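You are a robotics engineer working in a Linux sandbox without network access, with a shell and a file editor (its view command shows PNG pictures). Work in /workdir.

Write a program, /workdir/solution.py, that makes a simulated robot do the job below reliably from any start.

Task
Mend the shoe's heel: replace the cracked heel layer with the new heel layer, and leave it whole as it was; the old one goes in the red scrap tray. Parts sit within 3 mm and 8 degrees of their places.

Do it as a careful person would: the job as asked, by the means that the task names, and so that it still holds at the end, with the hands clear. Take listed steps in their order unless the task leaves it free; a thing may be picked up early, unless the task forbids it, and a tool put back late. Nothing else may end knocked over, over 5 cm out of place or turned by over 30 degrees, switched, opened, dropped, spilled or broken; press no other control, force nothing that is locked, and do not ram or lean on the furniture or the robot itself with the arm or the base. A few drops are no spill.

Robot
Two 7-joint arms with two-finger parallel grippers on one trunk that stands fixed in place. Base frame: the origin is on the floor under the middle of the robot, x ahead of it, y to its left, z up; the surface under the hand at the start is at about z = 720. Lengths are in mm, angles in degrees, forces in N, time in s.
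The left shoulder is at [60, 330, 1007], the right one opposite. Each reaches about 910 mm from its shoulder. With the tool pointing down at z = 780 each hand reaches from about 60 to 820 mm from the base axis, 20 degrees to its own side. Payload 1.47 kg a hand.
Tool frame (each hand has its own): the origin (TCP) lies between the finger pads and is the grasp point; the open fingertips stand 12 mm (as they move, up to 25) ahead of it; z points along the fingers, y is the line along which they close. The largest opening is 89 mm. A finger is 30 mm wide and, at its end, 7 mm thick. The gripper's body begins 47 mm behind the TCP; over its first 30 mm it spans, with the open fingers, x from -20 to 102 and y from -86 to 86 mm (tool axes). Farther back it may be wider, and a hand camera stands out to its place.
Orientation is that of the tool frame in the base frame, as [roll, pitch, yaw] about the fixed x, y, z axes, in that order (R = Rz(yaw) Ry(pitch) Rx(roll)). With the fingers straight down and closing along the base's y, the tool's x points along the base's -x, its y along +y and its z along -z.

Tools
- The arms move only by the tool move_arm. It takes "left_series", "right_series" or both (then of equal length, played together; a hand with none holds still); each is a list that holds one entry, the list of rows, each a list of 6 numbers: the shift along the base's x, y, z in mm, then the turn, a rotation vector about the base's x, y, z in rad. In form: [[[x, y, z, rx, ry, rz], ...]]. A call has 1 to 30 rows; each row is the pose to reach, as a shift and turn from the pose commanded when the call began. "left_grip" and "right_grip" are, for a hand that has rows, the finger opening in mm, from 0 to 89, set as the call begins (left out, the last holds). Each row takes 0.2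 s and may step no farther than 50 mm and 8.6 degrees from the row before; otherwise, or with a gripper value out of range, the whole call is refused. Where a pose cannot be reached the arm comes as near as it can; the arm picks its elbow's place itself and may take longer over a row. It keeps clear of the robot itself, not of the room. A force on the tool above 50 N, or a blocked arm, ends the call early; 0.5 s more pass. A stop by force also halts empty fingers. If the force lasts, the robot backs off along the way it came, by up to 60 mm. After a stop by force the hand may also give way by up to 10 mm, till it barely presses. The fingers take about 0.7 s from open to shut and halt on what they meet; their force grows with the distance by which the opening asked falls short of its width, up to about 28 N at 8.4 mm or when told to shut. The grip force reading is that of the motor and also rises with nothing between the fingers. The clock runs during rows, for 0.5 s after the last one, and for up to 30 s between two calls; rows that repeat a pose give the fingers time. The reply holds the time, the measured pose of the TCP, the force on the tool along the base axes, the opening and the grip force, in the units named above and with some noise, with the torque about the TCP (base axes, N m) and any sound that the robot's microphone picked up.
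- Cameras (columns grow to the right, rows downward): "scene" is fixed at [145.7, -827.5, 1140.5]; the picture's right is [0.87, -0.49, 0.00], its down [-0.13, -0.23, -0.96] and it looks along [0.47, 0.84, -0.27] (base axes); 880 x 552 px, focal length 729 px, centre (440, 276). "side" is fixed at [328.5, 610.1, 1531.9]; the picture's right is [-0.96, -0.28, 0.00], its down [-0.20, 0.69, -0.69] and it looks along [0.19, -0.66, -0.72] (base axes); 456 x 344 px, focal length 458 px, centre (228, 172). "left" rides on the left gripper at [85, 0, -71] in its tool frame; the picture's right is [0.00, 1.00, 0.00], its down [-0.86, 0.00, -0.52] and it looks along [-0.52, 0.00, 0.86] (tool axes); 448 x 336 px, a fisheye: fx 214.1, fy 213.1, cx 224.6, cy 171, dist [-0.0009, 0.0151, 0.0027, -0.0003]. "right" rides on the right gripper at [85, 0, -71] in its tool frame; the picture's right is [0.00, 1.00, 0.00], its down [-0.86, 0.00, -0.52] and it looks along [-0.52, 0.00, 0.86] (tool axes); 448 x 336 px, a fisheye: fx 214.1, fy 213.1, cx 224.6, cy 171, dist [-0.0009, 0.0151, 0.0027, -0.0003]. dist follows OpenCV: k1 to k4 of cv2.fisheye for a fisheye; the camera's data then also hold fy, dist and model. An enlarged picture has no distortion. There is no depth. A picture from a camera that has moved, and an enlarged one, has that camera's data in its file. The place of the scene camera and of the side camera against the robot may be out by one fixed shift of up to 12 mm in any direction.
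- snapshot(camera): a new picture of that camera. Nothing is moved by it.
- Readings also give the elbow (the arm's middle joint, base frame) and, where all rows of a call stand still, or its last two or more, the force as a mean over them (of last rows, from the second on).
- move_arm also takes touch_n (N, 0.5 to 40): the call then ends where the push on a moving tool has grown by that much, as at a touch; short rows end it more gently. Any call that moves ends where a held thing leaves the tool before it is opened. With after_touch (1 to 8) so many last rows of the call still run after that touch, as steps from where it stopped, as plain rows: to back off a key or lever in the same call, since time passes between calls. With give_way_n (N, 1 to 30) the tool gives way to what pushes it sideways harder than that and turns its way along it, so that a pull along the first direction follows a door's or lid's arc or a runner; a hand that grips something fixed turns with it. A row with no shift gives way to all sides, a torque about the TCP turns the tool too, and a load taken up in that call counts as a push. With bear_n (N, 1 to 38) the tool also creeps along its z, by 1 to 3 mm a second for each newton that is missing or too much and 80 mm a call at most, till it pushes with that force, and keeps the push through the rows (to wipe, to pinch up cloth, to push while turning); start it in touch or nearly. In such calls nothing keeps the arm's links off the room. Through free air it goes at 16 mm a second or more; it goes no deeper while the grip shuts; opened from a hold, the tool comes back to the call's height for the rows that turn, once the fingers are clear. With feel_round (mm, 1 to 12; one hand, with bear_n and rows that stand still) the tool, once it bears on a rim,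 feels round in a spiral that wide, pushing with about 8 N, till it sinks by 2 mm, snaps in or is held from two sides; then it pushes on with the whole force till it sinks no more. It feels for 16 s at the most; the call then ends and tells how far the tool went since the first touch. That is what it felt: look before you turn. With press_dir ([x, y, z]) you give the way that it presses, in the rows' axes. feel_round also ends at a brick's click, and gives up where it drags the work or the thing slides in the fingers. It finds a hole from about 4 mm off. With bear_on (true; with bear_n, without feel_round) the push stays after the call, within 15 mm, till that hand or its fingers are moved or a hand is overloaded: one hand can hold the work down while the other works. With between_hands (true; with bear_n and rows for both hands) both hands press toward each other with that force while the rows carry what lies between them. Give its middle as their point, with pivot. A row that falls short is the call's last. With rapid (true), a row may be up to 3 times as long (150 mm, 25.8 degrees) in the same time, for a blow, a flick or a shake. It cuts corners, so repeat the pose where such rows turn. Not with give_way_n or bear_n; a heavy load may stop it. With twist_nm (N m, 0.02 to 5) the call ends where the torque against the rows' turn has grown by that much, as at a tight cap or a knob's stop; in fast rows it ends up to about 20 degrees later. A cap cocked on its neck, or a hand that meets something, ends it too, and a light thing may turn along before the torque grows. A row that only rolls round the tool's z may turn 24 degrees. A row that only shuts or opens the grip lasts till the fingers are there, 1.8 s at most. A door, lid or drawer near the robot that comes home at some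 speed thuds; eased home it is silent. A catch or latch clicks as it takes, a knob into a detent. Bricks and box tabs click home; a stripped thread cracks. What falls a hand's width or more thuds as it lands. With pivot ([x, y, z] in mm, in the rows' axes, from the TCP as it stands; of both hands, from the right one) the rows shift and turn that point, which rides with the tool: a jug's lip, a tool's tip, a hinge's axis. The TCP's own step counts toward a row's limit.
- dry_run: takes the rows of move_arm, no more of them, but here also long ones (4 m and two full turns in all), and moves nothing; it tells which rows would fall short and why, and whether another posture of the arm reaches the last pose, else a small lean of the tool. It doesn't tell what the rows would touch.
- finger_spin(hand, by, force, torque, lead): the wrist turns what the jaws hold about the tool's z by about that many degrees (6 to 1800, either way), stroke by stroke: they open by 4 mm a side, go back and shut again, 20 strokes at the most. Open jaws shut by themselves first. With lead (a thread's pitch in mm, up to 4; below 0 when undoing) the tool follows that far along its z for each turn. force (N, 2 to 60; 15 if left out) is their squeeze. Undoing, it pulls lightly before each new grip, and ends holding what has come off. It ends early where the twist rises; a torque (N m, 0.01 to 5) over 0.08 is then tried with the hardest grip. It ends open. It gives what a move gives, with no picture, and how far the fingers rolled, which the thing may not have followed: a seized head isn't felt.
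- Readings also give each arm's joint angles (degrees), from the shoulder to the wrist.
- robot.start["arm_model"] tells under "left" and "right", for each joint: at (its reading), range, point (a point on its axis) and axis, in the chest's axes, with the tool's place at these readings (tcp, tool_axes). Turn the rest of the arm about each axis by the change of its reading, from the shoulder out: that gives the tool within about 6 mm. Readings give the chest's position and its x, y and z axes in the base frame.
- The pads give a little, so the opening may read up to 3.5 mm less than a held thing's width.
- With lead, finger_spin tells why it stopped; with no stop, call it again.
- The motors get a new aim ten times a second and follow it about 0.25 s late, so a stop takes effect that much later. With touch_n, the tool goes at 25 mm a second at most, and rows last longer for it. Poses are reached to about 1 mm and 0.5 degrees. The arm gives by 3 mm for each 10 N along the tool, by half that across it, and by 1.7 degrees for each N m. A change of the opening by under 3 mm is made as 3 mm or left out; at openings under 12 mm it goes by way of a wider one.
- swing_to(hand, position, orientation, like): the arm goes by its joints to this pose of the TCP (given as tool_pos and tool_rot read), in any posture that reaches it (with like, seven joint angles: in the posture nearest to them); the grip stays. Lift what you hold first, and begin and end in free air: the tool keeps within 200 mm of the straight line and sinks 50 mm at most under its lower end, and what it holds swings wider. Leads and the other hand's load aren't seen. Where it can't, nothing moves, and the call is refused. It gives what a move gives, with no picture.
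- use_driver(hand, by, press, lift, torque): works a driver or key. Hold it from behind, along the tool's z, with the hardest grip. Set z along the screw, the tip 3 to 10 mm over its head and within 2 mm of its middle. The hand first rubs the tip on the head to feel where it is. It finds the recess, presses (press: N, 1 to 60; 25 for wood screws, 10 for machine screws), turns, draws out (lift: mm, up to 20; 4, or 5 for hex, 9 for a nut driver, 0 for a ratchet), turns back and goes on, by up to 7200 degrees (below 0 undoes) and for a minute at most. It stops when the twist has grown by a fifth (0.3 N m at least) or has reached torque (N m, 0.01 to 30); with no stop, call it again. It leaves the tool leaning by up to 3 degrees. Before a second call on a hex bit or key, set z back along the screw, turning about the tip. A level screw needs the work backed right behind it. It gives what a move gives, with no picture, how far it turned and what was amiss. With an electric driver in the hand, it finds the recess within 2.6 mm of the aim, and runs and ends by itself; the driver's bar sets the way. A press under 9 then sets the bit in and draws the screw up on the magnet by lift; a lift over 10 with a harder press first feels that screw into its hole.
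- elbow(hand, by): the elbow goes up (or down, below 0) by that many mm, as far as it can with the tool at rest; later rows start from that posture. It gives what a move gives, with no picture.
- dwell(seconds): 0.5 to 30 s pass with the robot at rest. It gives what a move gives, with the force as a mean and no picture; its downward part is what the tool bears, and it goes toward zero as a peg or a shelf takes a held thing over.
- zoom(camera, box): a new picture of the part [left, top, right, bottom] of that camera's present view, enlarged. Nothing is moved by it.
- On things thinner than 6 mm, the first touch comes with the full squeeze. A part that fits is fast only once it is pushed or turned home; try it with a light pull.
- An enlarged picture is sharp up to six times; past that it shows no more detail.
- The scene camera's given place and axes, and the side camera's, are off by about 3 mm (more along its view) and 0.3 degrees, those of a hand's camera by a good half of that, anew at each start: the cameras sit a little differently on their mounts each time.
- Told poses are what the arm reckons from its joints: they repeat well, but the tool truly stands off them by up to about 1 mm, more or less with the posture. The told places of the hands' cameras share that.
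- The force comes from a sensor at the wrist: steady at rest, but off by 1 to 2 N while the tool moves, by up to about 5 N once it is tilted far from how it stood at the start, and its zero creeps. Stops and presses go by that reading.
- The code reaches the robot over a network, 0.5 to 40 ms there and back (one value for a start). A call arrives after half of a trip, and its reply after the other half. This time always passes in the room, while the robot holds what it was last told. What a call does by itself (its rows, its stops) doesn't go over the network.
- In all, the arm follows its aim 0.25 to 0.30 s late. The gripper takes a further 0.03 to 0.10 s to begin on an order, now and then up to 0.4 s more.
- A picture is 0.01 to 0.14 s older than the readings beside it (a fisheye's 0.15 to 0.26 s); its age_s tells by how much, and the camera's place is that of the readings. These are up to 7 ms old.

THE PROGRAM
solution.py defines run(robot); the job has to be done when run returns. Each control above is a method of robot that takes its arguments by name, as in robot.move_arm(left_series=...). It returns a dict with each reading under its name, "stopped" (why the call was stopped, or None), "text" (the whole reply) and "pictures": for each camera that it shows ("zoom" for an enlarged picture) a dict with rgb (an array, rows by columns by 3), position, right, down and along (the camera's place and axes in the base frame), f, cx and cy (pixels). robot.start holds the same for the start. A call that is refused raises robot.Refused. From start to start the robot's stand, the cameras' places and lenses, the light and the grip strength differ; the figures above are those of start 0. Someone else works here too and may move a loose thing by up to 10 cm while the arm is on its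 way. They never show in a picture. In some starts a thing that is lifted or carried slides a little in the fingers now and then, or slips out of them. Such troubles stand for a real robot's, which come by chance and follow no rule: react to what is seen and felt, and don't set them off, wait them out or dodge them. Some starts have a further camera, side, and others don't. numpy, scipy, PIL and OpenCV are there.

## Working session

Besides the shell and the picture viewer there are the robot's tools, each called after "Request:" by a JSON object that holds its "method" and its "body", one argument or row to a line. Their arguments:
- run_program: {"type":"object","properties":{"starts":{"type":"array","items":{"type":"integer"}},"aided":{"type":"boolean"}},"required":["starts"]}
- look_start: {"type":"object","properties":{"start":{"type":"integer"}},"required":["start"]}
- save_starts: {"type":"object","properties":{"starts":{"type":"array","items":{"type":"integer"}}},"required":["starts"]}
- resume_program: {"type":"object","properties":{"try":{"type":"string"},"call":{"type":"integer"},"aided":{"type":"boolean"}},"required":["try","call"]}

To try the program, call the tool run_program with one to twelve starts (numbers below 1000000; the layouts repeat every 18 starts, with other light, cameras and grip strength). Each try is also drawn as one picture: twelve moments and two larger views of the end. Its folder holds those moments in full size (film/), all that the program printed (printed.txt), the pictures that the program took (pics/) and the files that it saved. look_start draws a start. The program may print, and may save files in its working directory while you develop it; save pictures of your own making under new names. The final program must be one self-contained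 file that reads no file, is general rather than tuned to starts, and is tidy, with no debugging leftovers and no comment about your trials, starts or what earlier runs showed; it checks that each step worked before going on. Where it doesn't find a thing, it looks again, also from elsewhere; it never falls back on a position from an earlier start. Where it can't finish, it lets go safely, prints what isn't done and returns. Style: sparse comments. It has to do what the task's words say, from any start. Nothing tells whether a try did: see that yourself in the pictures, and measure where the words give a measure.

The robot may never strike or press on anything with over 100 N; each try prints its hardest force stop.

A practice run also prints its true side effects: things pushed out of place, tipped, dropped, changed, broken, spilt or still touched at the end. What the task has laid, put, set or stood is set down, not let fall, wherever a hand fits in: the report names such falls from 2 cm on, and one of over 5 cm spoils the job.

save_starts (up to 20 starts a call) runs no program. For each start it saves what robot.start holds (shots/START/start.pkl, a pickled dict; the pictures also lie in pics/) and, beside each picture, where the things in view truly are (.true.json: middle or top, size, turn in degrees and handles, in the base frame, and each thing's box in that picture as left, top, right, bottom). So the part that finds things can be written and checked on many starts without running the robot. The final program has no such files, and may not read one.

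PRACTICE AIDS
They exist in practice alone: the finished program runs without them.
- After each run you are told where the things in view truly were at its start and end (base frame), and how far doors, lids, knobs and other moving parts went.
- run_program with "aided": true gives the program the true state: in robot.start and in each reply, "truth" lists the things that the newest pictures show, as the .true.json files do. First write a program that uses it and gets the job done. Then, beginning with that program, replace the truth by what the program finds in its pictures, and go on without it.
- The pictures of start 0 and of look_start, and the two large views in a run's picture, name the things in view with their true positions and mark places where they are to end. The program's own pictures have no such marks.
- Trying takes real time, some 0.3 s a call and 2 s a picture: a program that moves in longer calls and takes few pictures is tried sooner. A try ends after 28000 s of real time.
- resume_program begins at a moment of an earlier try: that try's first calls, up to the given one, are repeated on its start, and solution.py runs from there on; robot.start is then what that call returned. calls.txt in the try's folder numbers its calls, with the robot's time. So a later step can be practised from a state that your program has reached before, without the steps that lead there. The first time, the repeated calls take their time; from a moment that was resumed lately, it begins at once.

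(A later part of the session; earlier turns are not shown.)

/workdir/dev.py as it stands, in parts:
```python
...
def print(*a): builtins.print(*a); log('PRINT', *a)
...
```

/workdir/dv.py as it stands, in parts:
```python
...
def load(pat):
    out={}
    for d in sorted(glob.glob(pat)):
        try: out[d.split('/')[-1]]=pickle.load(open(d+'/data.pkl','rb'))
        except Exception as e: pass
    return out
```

View /workdir/runs/048_start115/film.png

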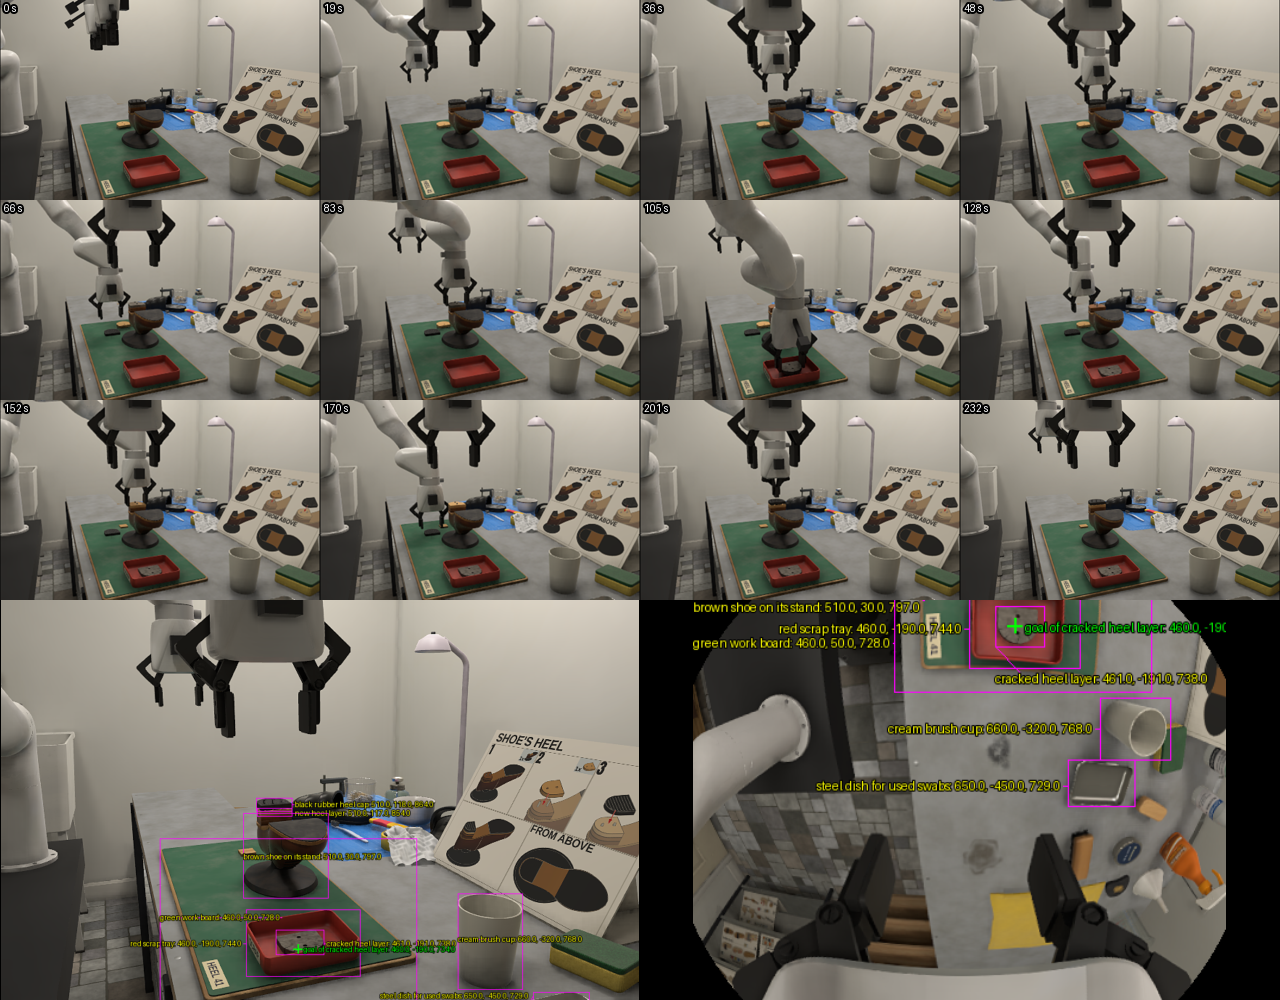

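Request:
{"method": "run_program", "body": {
  "starts": [2031,3142,4253,5364,6475,7586,8697,19708,120819,331920,542031,953142]
}}

```text
start 2031: the program ran to its end; ended at 234 s after 168 calls; force stops 0; side effects: none; picture: runs/049_start2031/film.png
truly, at the start (base frame, mm): new heel layer middle [440.0, 201.0, 741.0], turned -82.0 degrees; black rubber heel cap middle [460.0, 68.0, 864.0], turned -90.0 degrees; cracked heel layer middle [460.0, 68.0, 854.0], turned -90.0 degrees; heel scrap top [410.0, -240.0, 734.0], turned -90.0 degrees; brown shoe on its stand middle [460.0, -20.0, 797.0], turned -90.0 degrees; red scrap tray middle [410.0, -240.0, 744.0], turned -90.0 degrees; green work board middle [410.0, 0.0, 728.0], turned -90.0 degrees; cream brush cup middle [610.0, -370.0, 768.0], turned -90.0 degrees
truly, at the end (base frame, mm): new heel layer middle [460.0, 68.0, 854.0], turned -90.0 degrees; black rubber heel cap middle [460.0, 68.0, 864.0], turned -90.0 degrees; cracked heel layer middle [412.0, -243.0, 738.0], turned -75.0 degrees; heel scrap top [410.0, -240.0, 734.0], turned -90.0 degrees; red scrap tray middle [410.0, -240.0, 744.0], turned -90.0 degrees; cream brush cup middle [610.0, -370.0, 768.0], turned -90.0 degrees; brown shoe on its stand middle [460.0, -20.0, 797.0], turned -90.0 degrees; steel dish for used swabs middle [600.0, -500.0, 729.0], turned -2.0 degrees
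Setback: the fingers met something.
The heel is mended.

start 3142: the program ran to its end; ended at 233 s after 160 calls; force stops 0; side effects: none; picture: runs/049_start3142/film.png
truly, at the start (base frame, mm): new heel layer middle [440.0, 201.0, 741.0], turned -82.0 degrees; black rubber heel cap middle [460.0, 68.0, 864.0], turned -90.0 degrees; cracked heel layer middle [460.0, 68.0, 854.0], turned -90.0 degrees; heel scrap top [410.0, -240.0, 734.0], turned -90.0 degrees; brown shoe on its stand middle [460.0, -19.0, 797.0], turned -90.0 degrees; green work board middle [410.0, 0.0, 728.0], turned -90.0 degrees; red scrap tray middle [410.0, -240.0, 744.0], turned -90.0 degrees
truly, at the end (base frame, mm): new heel layer middle [460.0, 68.0, 854.0], turned -90.0 degrees; black rubber heel cap middle [460.0, 68.0, 864.0], turned -90.0 degrees; cracked heel layer middle [413.0, -242.0, 738.0], turned 90.0 degrees; heel scrap top [410.0, -240.0, 734.0], turned -90.0 degrees; red scrap tray middle [410.0, -240.0, 744.0], turned -90.0 degrees; cream brush cup middle [610.0, -370.0, 768.0], turned -90.0 degrees; brown shoe on its stand middle [460.0, -20.0, 797.0], turned -90.0 degrees; steel dish for used swabs middle [600.0, -500.0, 729.0], turned -2.0 degrees
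The heel is mended.

start 4253: the program ran to its end; ended at 246 s after 175 calls; force stops 0; side effects: none; picture: runs/049_start4253/film.png
truly, at the start (base frame, mm): new heel layer middle [440.0, 201.0, 741.0], turned -82.0 degrees; black rubber heel cap middle [460.0, 68.0, 864.0], turned -90.0 degrees; cracked heel layer middle [460.0, 68.0, 854.0], turned -90.0 degrees; heel scrap top [410.0, -240.0, 734.0], turned -90.0 degrees; brown shoe on its stand middle [460.0, -20.0, 797.0], turned -90.0 degrees; red scrap tray middle [410.0, -240.0, 744.0], turned -90.0 degrees; green work board middle [410.0, 0.0, 728.0], turned -90.0 degrees; cream brush cup middle [610.0, -370.0, 768.0], turned -90.0 degrees; pale blue toothbrush middle [715.0, 291.0, 727.0], turned 95.0 degrees
truly, at the end (base frame, mm): new heel layer middle [461.0, 67.0, 854.0], turned -90.0 degrees; black rubber heel cap middle [460.0, 68.0, 864.0], turned -90.0 degrees; cracked heel layer middle [413.0, -242.0, 738.0], turned -75.0 degrees; heel scrap top [410.0, -240.0, 734.0], turned -90.0 degrees; red scrap tray middle [410.0, -240.0, 744.0], turned -90.0 degrees; cream brush cup middle [610.0, -370.0, 768.0], turned -90.0 degrees; brown shoe on its stand middle [460.0, -20.0, 797.0], turned -90.0 degrees; steel dish for used swabs middle [600.0, -500.0, 729.0], turned -2.0 degrees
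The heel is mended.

start 5364: the program ran to its end; ended at 232 s after 162 calls; force stops 0; side effects: none; picture: runs/049_start5364/film.png
truly, at the start (base frame, mm): new heel layer middle [490.0, 201.0, 741.0], turned -82.0 degrees; black rubber heel cap middle [510.0, 68.0, 864.0], turned -90.0 degrees; cracked heel layer middle [510.0, 68.0, 854.0], turned -90.0 degrees; heel scrap top [460.0, -240.0, 734.0], turned -90.0 degrees; brown shoe on its stand middle [510.0, -20.0, 797.0], turned -90.0 degrees; red scrap tray middle [460.0, -240.0, 744.0], turned -90.0 degrees; green work board middle [460.0, 0.0, 728.0], turned -90.0 degrees
truly, at the end (base frame, mm): new heel layer middle [511.0, 68.0, 854.0], turned -90.0 degrees; black rubber heel cap middle [510.0, 68.0, 864.0], turned -90.0 degrees; cracked heel layer middle [462.0, -243.0, 738.0], turned -75.0 degrees; heel scrap top [460.0, -240.0, 734.0], turned -90.0 degrees; red scrap tray middle [460.0, -240.0, 744.0], turned -90.0 degrees; cream brush cup middle [660.0, -370.0, 768.0], turned -90.0 degrees; brown shoe on its stand middle [510.0, -20.0, 797.0], turned -90.0 degrees
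The heel is mended.

start 6475: the program ran to its end; ended at 258 s after 187 calls; force stops 0; side effects: none; picture: runs/049_start6475/film.png
truly, at the start (base frame, mm): new heel layer middle [440.0, 201.0, 741.0], turned -82.0 degrees; black rubber heel cap middle [460.0, 68.0, 864.0], turned -90.0 degrees; cracked heel layer middle [460.0, 68.0, 854.0], turned -90.0 degrees; heel scrap top [410.0, -240.0, 734.0], turned -90.0 degrees; brown shoe on its stand middle [460.0, -20.0, 797.0], turned -90.0 degrees; red scrap tray middle [410.0, -240.0, 744.0], turned -90.0 degrees; green work board middle [410.0, 0.0, 728.0], turned -90.0 degrees
truly, at the end (base frame, mm): new heel layer middle [460.0, 68.0, 854.0], turned -90.0 degrees; black rubber heel cap middle [460.0, 68.0, 864.0], turned -91.0 degrees; cracked heel layer middle [412.0, -242.0, 738.0], turned -75.0 degrees; heel scrap top [410.0, -240.0, 734.0], turned -90.0 degrees; red scrap tray middle [410.0, -240.0, 744.0], turned -90.0 degrees; cream brush cup middle [610.0, -370.0, 768.0], turned -90.0 degrees; brown shoe on its stand middle [460.0, -20.0, 797.0], turned -90.0 degrees; steel dish for used swabs middle [600.0, -500.0, 729.0], turned -2.0 degrees
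Setback: the fingers met something.
Setback: it is not where it was.
The heel is mended.

start 7586: the program ran to its end; ended at 245 s after 172 calls; force stops 0; side effects: none; picture: runs/049_start7586/film.png
truly, at the start (base frame, mm): new heel layer middle [440.0, 201.0, 741.0], turned -82.0 degrees; black rubber heel cap middle [460.0, 68.0, 864.0], turned -90.0 degrees; cracked heel layer middle [460.0, 68.0, 854.0], turned -90.0 degrees; heel scrap top [410.0, -240.0, 734.0], turned -90.0 degrees; brown shoe on its stand middle [460.0, -20.0, 797.0], turned -90.0 degrees; red scrap tray middle [410.0, -240.0, 744.0], turned -90.0 degrees; green work board middle [410.0, 0.0, 728.0], turned -90.0 degrees; cream brush cup middle [610.0, -370.0, 768.0], turned -90.0 degrees
truly, at the end (base frame, mm): new heel layer middle [461.0, 68.0, 854.0], turned -90.0 degrees; black rubber heel cap middle [460.0, 68.0, 864.0], turned -90.0 degrees; cracked heel layer middle [413.0, -242.0, 738.0], turned -75.0 degrees; heel scrap top [410.0, -240.0, 734.0], turned -90.0 degrees; red scrap tray middle [410.0, -240.0, 744.0], turned -90.0 degrees; cream brush cup middle [610.0, -370.0, 768.0], turned -90.0 degrees; brown shoe on its stand middle [460.0, -20.0, 797.0], turned -90.0 degrees; steel dish for used swabs middle [600.0, -500.0, 729.0], turned -2.0 degrees
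Setback: the fingers met something.
The heel is mended.

start 8697: the program ran to its end; ended at 254 s after 185 calls; force stops 0; side effects: none; picture: runs/049_start8697/film.png
truly, at the start (base frame, mm): new heel layer middle [490.0, 201.0, 741.0], turned -82.0 degrees; black rubber heel cap middle [510.0, 68.0, 864.0], turned -90.0 degrees; cracked heel layer middle [510.0, 68.0, 854.0], turned -90.0 degrees; heel scrap top [460.0, -240.0, 734.0], turned -90.0 degrees; brown shoe on its stand middle [510.0, -19.0, 797.0], turned -90.0 degrees; red scrap tray middle [460.0, -240.0, 744.0], turned -90.0 degrees; green work board middle [460.0, 0.0, 728.0], turned -90.0 degrees
truly, at the end (base frame, mm): new heel layer middle [510.0, 68.0, 854.0], turned -89.0 degrees; black rubber heel cap middle [510.0, 68.0, 864.0], turned -90.0 degrees; cracked heel layer middle [464.0, -243.0, 738.0], turned -75.0 degrees; heel scrap top [460.0, -240.0, 734.0], turned -90.0 degrees; red scrap tray middle [460.0, -240.0, 744.0], turned -90.0 degrees; cream brush cup middle [660.0, -370.0, 768.0], turned -90.0 degrees; brown shoe on its stand middle [510.0, -20.0, 797.0], turned -90.0 degrees
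The heel is mended.

start 19708: the program ran to its end; ended at 290 s after 200 calls; force stops 0; side effects: none; picture: runs/049_start19708/film.png
truly, at the start (base frame, mm): new heel layer middle [440.0, 201.0, 741.0], turned -82.0 degrees; black rubber heel cap middle [460.0, 68.0, 864.0], turned -90.0 degrees; cracked heel layer middle [460.0, 68.0, 854.0], turned -90.0 degrees; heel scrap top [410.0, -240.0, 734.0], turned -90.0 degrees; brown shoe on its stand middle [460.0, -20.0, 797.0], turned -90.0 degrees; red scrap tray middle [410.0, -240.0, 744.0], turned -90.0 degrees; green work board middle [410.0, 0.0, 728.0], turned -90.0 degrees; cream brush cup middle [610.0, -370.0, 768.0], turned -90.0 degrees
truly, at the end (base frame, mm): new heel layer middle [460.0, 67.0, 854.0], turned -90.0 degrees; black rubber heel cap middle [460.0, 68.0, 864.0], turned -90.0 degrees; cracked heel layer middle [413.0, -240.0, 738.0], turned 150.0 degrees; heel scrap top [410.0, -240.0, 734.0], turned -90.0 degrees; red scrap tray middle [410.0, -240.0, 744.0], turned -90.0 degrees; cream brush cup middle [610.0, -370.0, 768.0], turned -90.0 degrees; brown shoe on its stand middle [460.0, -20.0, 797.0], turned -90.0 degrees; steel dish for used swabs middle [600.0, -500.0, 729.0], turned -2.0 degrees
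Setback: it slipped out of the fingers.
The heel is mended.

start 120819: the program ran to its end; ended at 229 s after 162 calls; force stops 0; side effects: none; picture: runs/049_start120819/film.png
truly, at the start (base frame, mm): new heel layer middle [490.0, 201.0, 741.0], turned -82.0 degrees; black rubber heel cap middle [510.0, 68.0, 864.0], turned -90.0 degrees; cracked heel layer middle [510.0, 68.0, 854.0], turned -90.0 degrees; heel scrap top [460.0, -240.0, 734.0], turned -90.0 degrees; brown shoe on its stand middle [510.0, -20.0, 797.0], turned -90.0 degrees; red scrap tray middle [460.0, -240.0, 744.0], turned -90.0 degrees; green work board middle [460.0, 0.0, 728.0], turned -90.0 degrees; cream brush cup middle [660.0, -370.0, 768.0], turned -90.0 degrees
truly, at the end (base frame, mm): new heel layer middle [511.0, 67.0, 854.0], turned -90.0 degrees; black rubber heel cap middle [510.0, 68.0, 864.0], turned -90.0 degrees; cracked heel layer middle [462.0, -243.0, 738.0], turned -75.0 degrees; heel scrap top [460.0, -240.0, 734.0], turned -90.0 degrees; red scrap tray middle [460.0, -240.0, 744.0], turned -90.0 degrees; cream brush cup middle [660.0, -370.0, 768.0], turned -90.0 degrees; brown shoe on its stand middle [510.0, -20.0, 797.0], turned -90.0 degrees
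The heel is mended.

start 331920: the program ran to its end; ended at 252 s after 182 calls; force stops 0; side effects: none; picture: runs/049_start331920/film.png
truly, at the start (base frame, mm): new heel layer middle [490.0, 201.0, 741.0], turned -82.0 degrees; black rubber heel cap middle [510.0, 68.0, 864.0], turned -90.0 degrees; cracked heel layer middle [510.0, 68.0, 854.0], turned -90.0 degrees; heel scrap top [460.0, -240.0, 734.0], turned -90.0 degrees; brown shoe on its stand middle [510.0, -20.0, 797.0], turned -90.0 degrees; red scrap tray middle [460.0, -240.0, 744.0], turned -90.0 degrees; green work board middle [460.0, 0.0, 728.0], turned -90.0 degrees
truly, at the end (base frame, mm): new heel layer middle [510.0, 68.0, 854.0], turned -90.0 degrees; black rubber heel cap middle [510.0, 68.0, 864.0], turned -90.0 degrees; cracked heel layer middle [462.0, -242.0, 738.0], turned -75.0 degrees; heel scrap top [460.0, -240.0, 734.0], turned -90.0 degrees; red scrap tray middle [460.0, -240.0, 744.0], turned -90.0 degrees; cream brush cup middle [660.0, -370.0, 768.0], turned -90.0 degrees; brown shoe on its stand middle [510.0, -20.0, 797.0], turned -90.0 degrees
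Setback: it slipped out of the fingers.
The heel is mended.

start 542031: the program ran to its end; ended at 239 s after 161 calls; force stops 0; side effects: none; picture: runs/049_start542031/film.png
truly, at the start (base frame, mm): new heel layer middle [440.0, 201.0, 741.0], turned -82.0 degrees; black rubber heel cap middle [460.0, 68.0, 864.0], turned -90.0 degrees; cracked heel layer middle [460.0, 68.0, 854.0], turned -90.0 degrees; heel scrap top [410.0, -240.0, 734.0], turned -90.0 degrees; brown shoe on its stand middle [460.0, -20.0, 797.0], turned -90.0 degrees; red scrap tray middle [410.0, -240.0, 744.0], turned -90.0 degrees; green work board middle [410.0, 0.0, 728.0], turned -90.0 degrees
truly, at the end (base frame, mm): new heel layer middle [460.0, 67.0, 854.0], turned -89.0 degrees; black rubber heel cap middle [460.0, 68.0, 864.0], turned -90.0 degrees; cracked heel layer middle [412.0, -244.0, 738.0], turned 91.0 degrees; heel scrap top [410.0, -240.0, 734.0], turned -90.0 degrees; red scrap tray middle [410.0, -240.0, 744.0], turned -90.0 degrees; cream brush cup middle [610.0, -370.0, 768.0], turned -90.0 degrees; brown shoe on its stand middle [460.0, -20.0, 797.0], turned -90.0 degrees; steel dish for used swabs middle [600.0, -500.0, 729.0], turned -2.0 degrees
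The heel is mended.

start 953142: the program ran to its end; ended at 241 s after 171 calls; force stops 0; side effects: none; picture: runs/049_start953142/film.png
truly, at the start (base frame, mm): new heel layer middle [490.0, 201.0, 741.0], turned -82.0 degrees; black rubber heel cap middle [510.0, 68.0, 864.0], turned -90.0 degrees; cracked heel layer middle [510.0, 68.0, 854.0], turned -90.0 degrees; heel scrap top [460.0, -240.0, 734.0], turned -90.0 degrees; red scrap tray middle [460.0, -240.0, 744.0], turned -90.0 degrees; brown shoe on its stand middle [510.0, -20.0, 797.0], turned -90.0 degrees; green work board middle [460.0, 0.0, 728.0], turned -90.0 degrees; cream brush cup middle [660.0, -370.0, 768.0], turned -90.0 degrees
truly, at the end (base frame, mm): new heel layer middle [510.0, 68.0, 854.0], turned -90.0 degrees; black rubber heel cap middle [510.0, 68.0, 864.0], turned -90.0 degrees; cracked heel layer middle [463.0, -243.0, 738.0], turned -75.0 degrees; heel scrap top [460.0, -240.0, 734.0], turned -90.0 degrees; red scrap tray middle [460.0, -240.0, 744.0], turned -90.0 degrees; cream brush cup middle [660.0, -370.0, 768.0], turned -90.0 degrees; brown shoe on its stand middle [510.0, -20.0, 797.0], turned -90.0 degrees
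The heel is mended.
```

```bash
cd /workdir && cmp solution.py runs/049_start2031/solution.py && echo "solution.py is the tested file"; for s in 2031 6475 7586 3142; do echo "== $s"; python3 - <<E
import glob,json
out=[]
for f in sorted(glob.glob('runs/049_start$s/pics/*.json')):
    if f.endswith('.true.json'): continue
    d=json.load(open(f)); out.append(f.split('/')[-1][:-5]+str([round(v) for v in d['position']]).replace(' ',''))
print(' '.join(out[8:]))
E
done
```

```text
solution.py is the tested file
== 2031
005_left[258,190,1213] 006_zoom[258,190,1213] 012_zoom[382,-44,980] 015_zoom[352,-115,981] 019_zoom[382,516,981] 021_zoom[353,586,981] 024_zoom[461,150,1013] 035_zoom[461,150,1014] 039_zoom[460,149,954] 050_left[382,230,978] 052_zoom[381,225,885] 059_zoom[381,223,885] 065_right[356,-158,1055] 070_zoom[460,149,1004] 073_zoom[461,149,944] 085_right[390,-161,978] 088_zoom[392,-163,889] 094_zoom[390,-163,888] 097_right[352,-157,1056] 105_zoom[430,282,894] 108_zoom[429,283,832] 113_zoom[429,282,895] 115_zoom[460,136,1019] 118_zoom[461,150,970] 132_zoom[460,150,1005] 137_zoom[382,225,884] 148_zoom[382,225,885] 151_zoom[362,213,824] 156_zoom[363,212,887] 158_zoom[459,135,1028] 160_zoom[461,150,971] 172_zoom[460,148,1015]
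== 6475
005_left[254,194,1194] 006_zoom[254,194,1194] 012_zoom[377,-46,980] 014_zoom[348,-116,982] 018_zoom[376,514,981] 020_zoom[347,585,982] 023_zoom[456,148,1014] 034_zoom[458,149,1013] 038_zoom[458,148,953] 050_left[375,228,978] 052_zoom[375,225,884] 059_zoom[375,223,885] 064_right[350,-159,1056] 069_zoom[459,148,1002] 072_zoom[459,148,944] 086_right[390,-160,978] 088_zoom[389,-165,888] 095_zoom[391,-166,888] 098_right[351,-157,1056] 106_zoom[425,280,895] 109_zoom[427,282,831] 114_zoom[427,282,894] 116_zoom[458,135,1020] 119_zoom[459,150,970] 133_zoom[458,150,1004] 138_zoom[376,224,884] 149_zoom[375,224,884] 155_left[315,223,1056] 156_zoom[315,223,1056] 165_zoom[453,165,884] 169_zoom[453,163,824] 173_zoom[453,164,887] 175_zoom[530,69,1028] 178_zoom[545,69,970] 192_zoom[544,64,1014]
== 7586
005_left[253,196,1189] 006_zoom[254,196,1189] 012_zoom[381,-44,981] 014_zoom[350,-115,981] 018_zoom[380,516,981] 020_zoom[350,584,981] 023_zoom[460,147,1014] 034_zoom[460,148,1013] 038_zoom[460,149,953] 050_left[374,223,979] 052_zoom[373,221,884] 059_zoom[374,219,884] 064_right[354,-160,1055] 070_zoom[460,148,1003] 074_zoom[462,148,944] 087_right[390,-161,978] 089_zoom[391,-164,889] 095_zoom[394,-164,888] 099_right[353,-159,1055] 107_zoom[430,279,892] 110_zoom[429,280,832] 115_zoom[428,280,895] 117_zoom[462,132,1020] 120_zoom[461,148,971] 134_zoom[462,142,1008] 139_zoom[373,219,884] 150_zoom[374,219,884] 153_zoom[358,200,824] 158_zoom[357,200,886] 161_zoom[462,133,1028] 163_zoom[461,148,970] 178_zoom[460,148,1013]
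== 3142
005_left[329,204,1134] 006_zoom[329,204,1134] 012_zoom[378,-48,981] 014_zoom[347,-118,981] 018_zoom[377,512,980] 021_zoom[347,582,981] 024_zoom[458,147,1013] 035_zoom[459,149,1014] 039_zoom[459,148,953] 051_left[370,219,978] 053_zoom[370,216,884] 060_zoom[371,214,884] 065_right[349,-161,1056] 070_zoom[460,148,1003] 073_zoom[460,148,944] 086_right[412,-329,978] 088_zoom[412,-327,888] 094_zoom[413,-324,889] 100_right[352,-160,1056] 107_zoom[427,278,887] 110_zoom[428,281,832] 115_zoom[428,281,894] 117_zoom[458,130,1025] 120_zoom[459,143,977] 133_zoom[458,135,1014] 139_zoom[370,214,884] 143_zoom[370,215,825] 147_zoom[371,214,888] 151_zoom[459,134,1028] 153_zoom[459,149,971] 163_zoom[459,150,1014]
```

```bash
cd /workdir && python3 - <<'E'
from PIL import Image, ImageDraw
rows=[('2031',['137_zoom','148_zoom','151_zoom']),('7586',['139_zoom','150_zoom','153_zoom']),('6475',['138_zoom','149_zoom','155_left'])]
W,H=380,290
m=Image.new('RGB',(3*W,3*H))
for r,(s,ns) in enumerate(rows):
    for c,n in enumerate(ns):
        im=Image.open(f'runs/049_start{s}/pics/{n}.png').convert('RGB'); im.thumbnail((W,H))
        ImageDraw.Draw(im).text((4,4),f'{s} {n}',fill=(255,255,0)); m.paste(im,(c*W,r*H))
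m.save('met_check.png')
E
```

```text
(no output)
```

View /workdir/met_check.png

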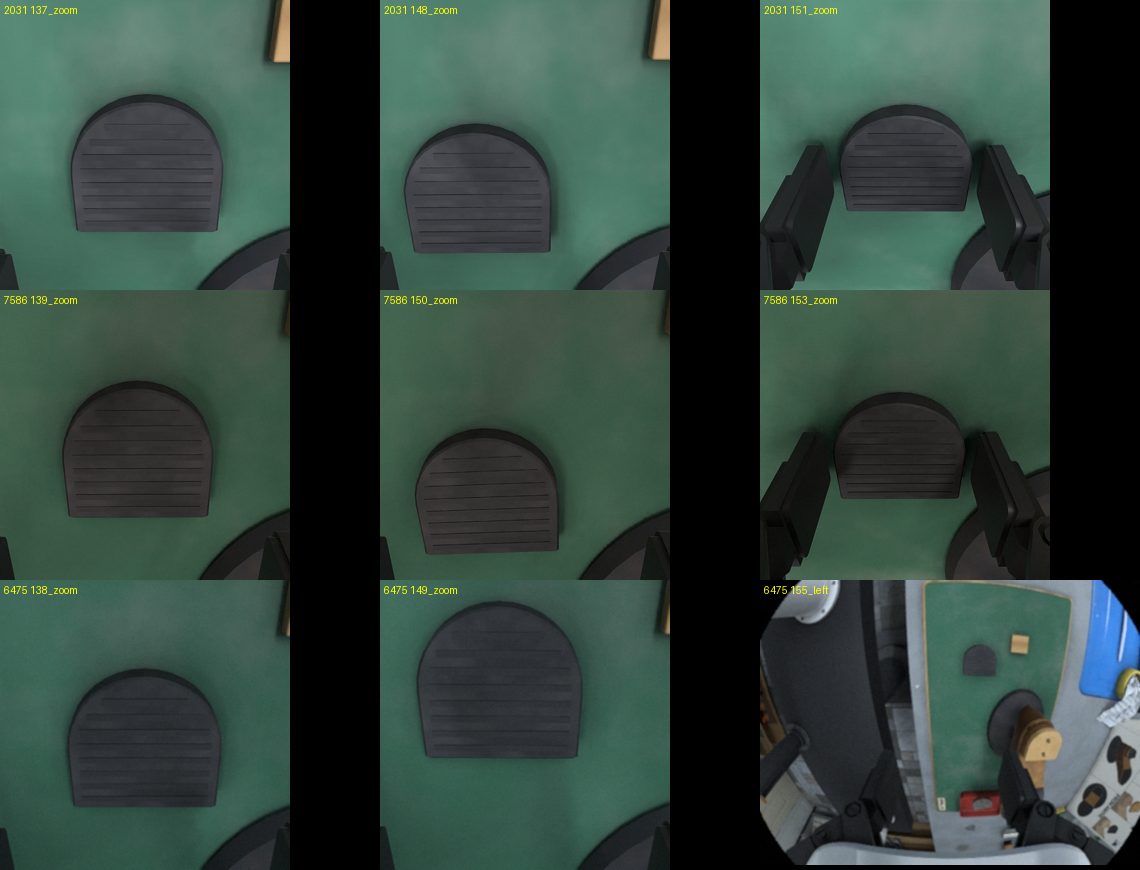

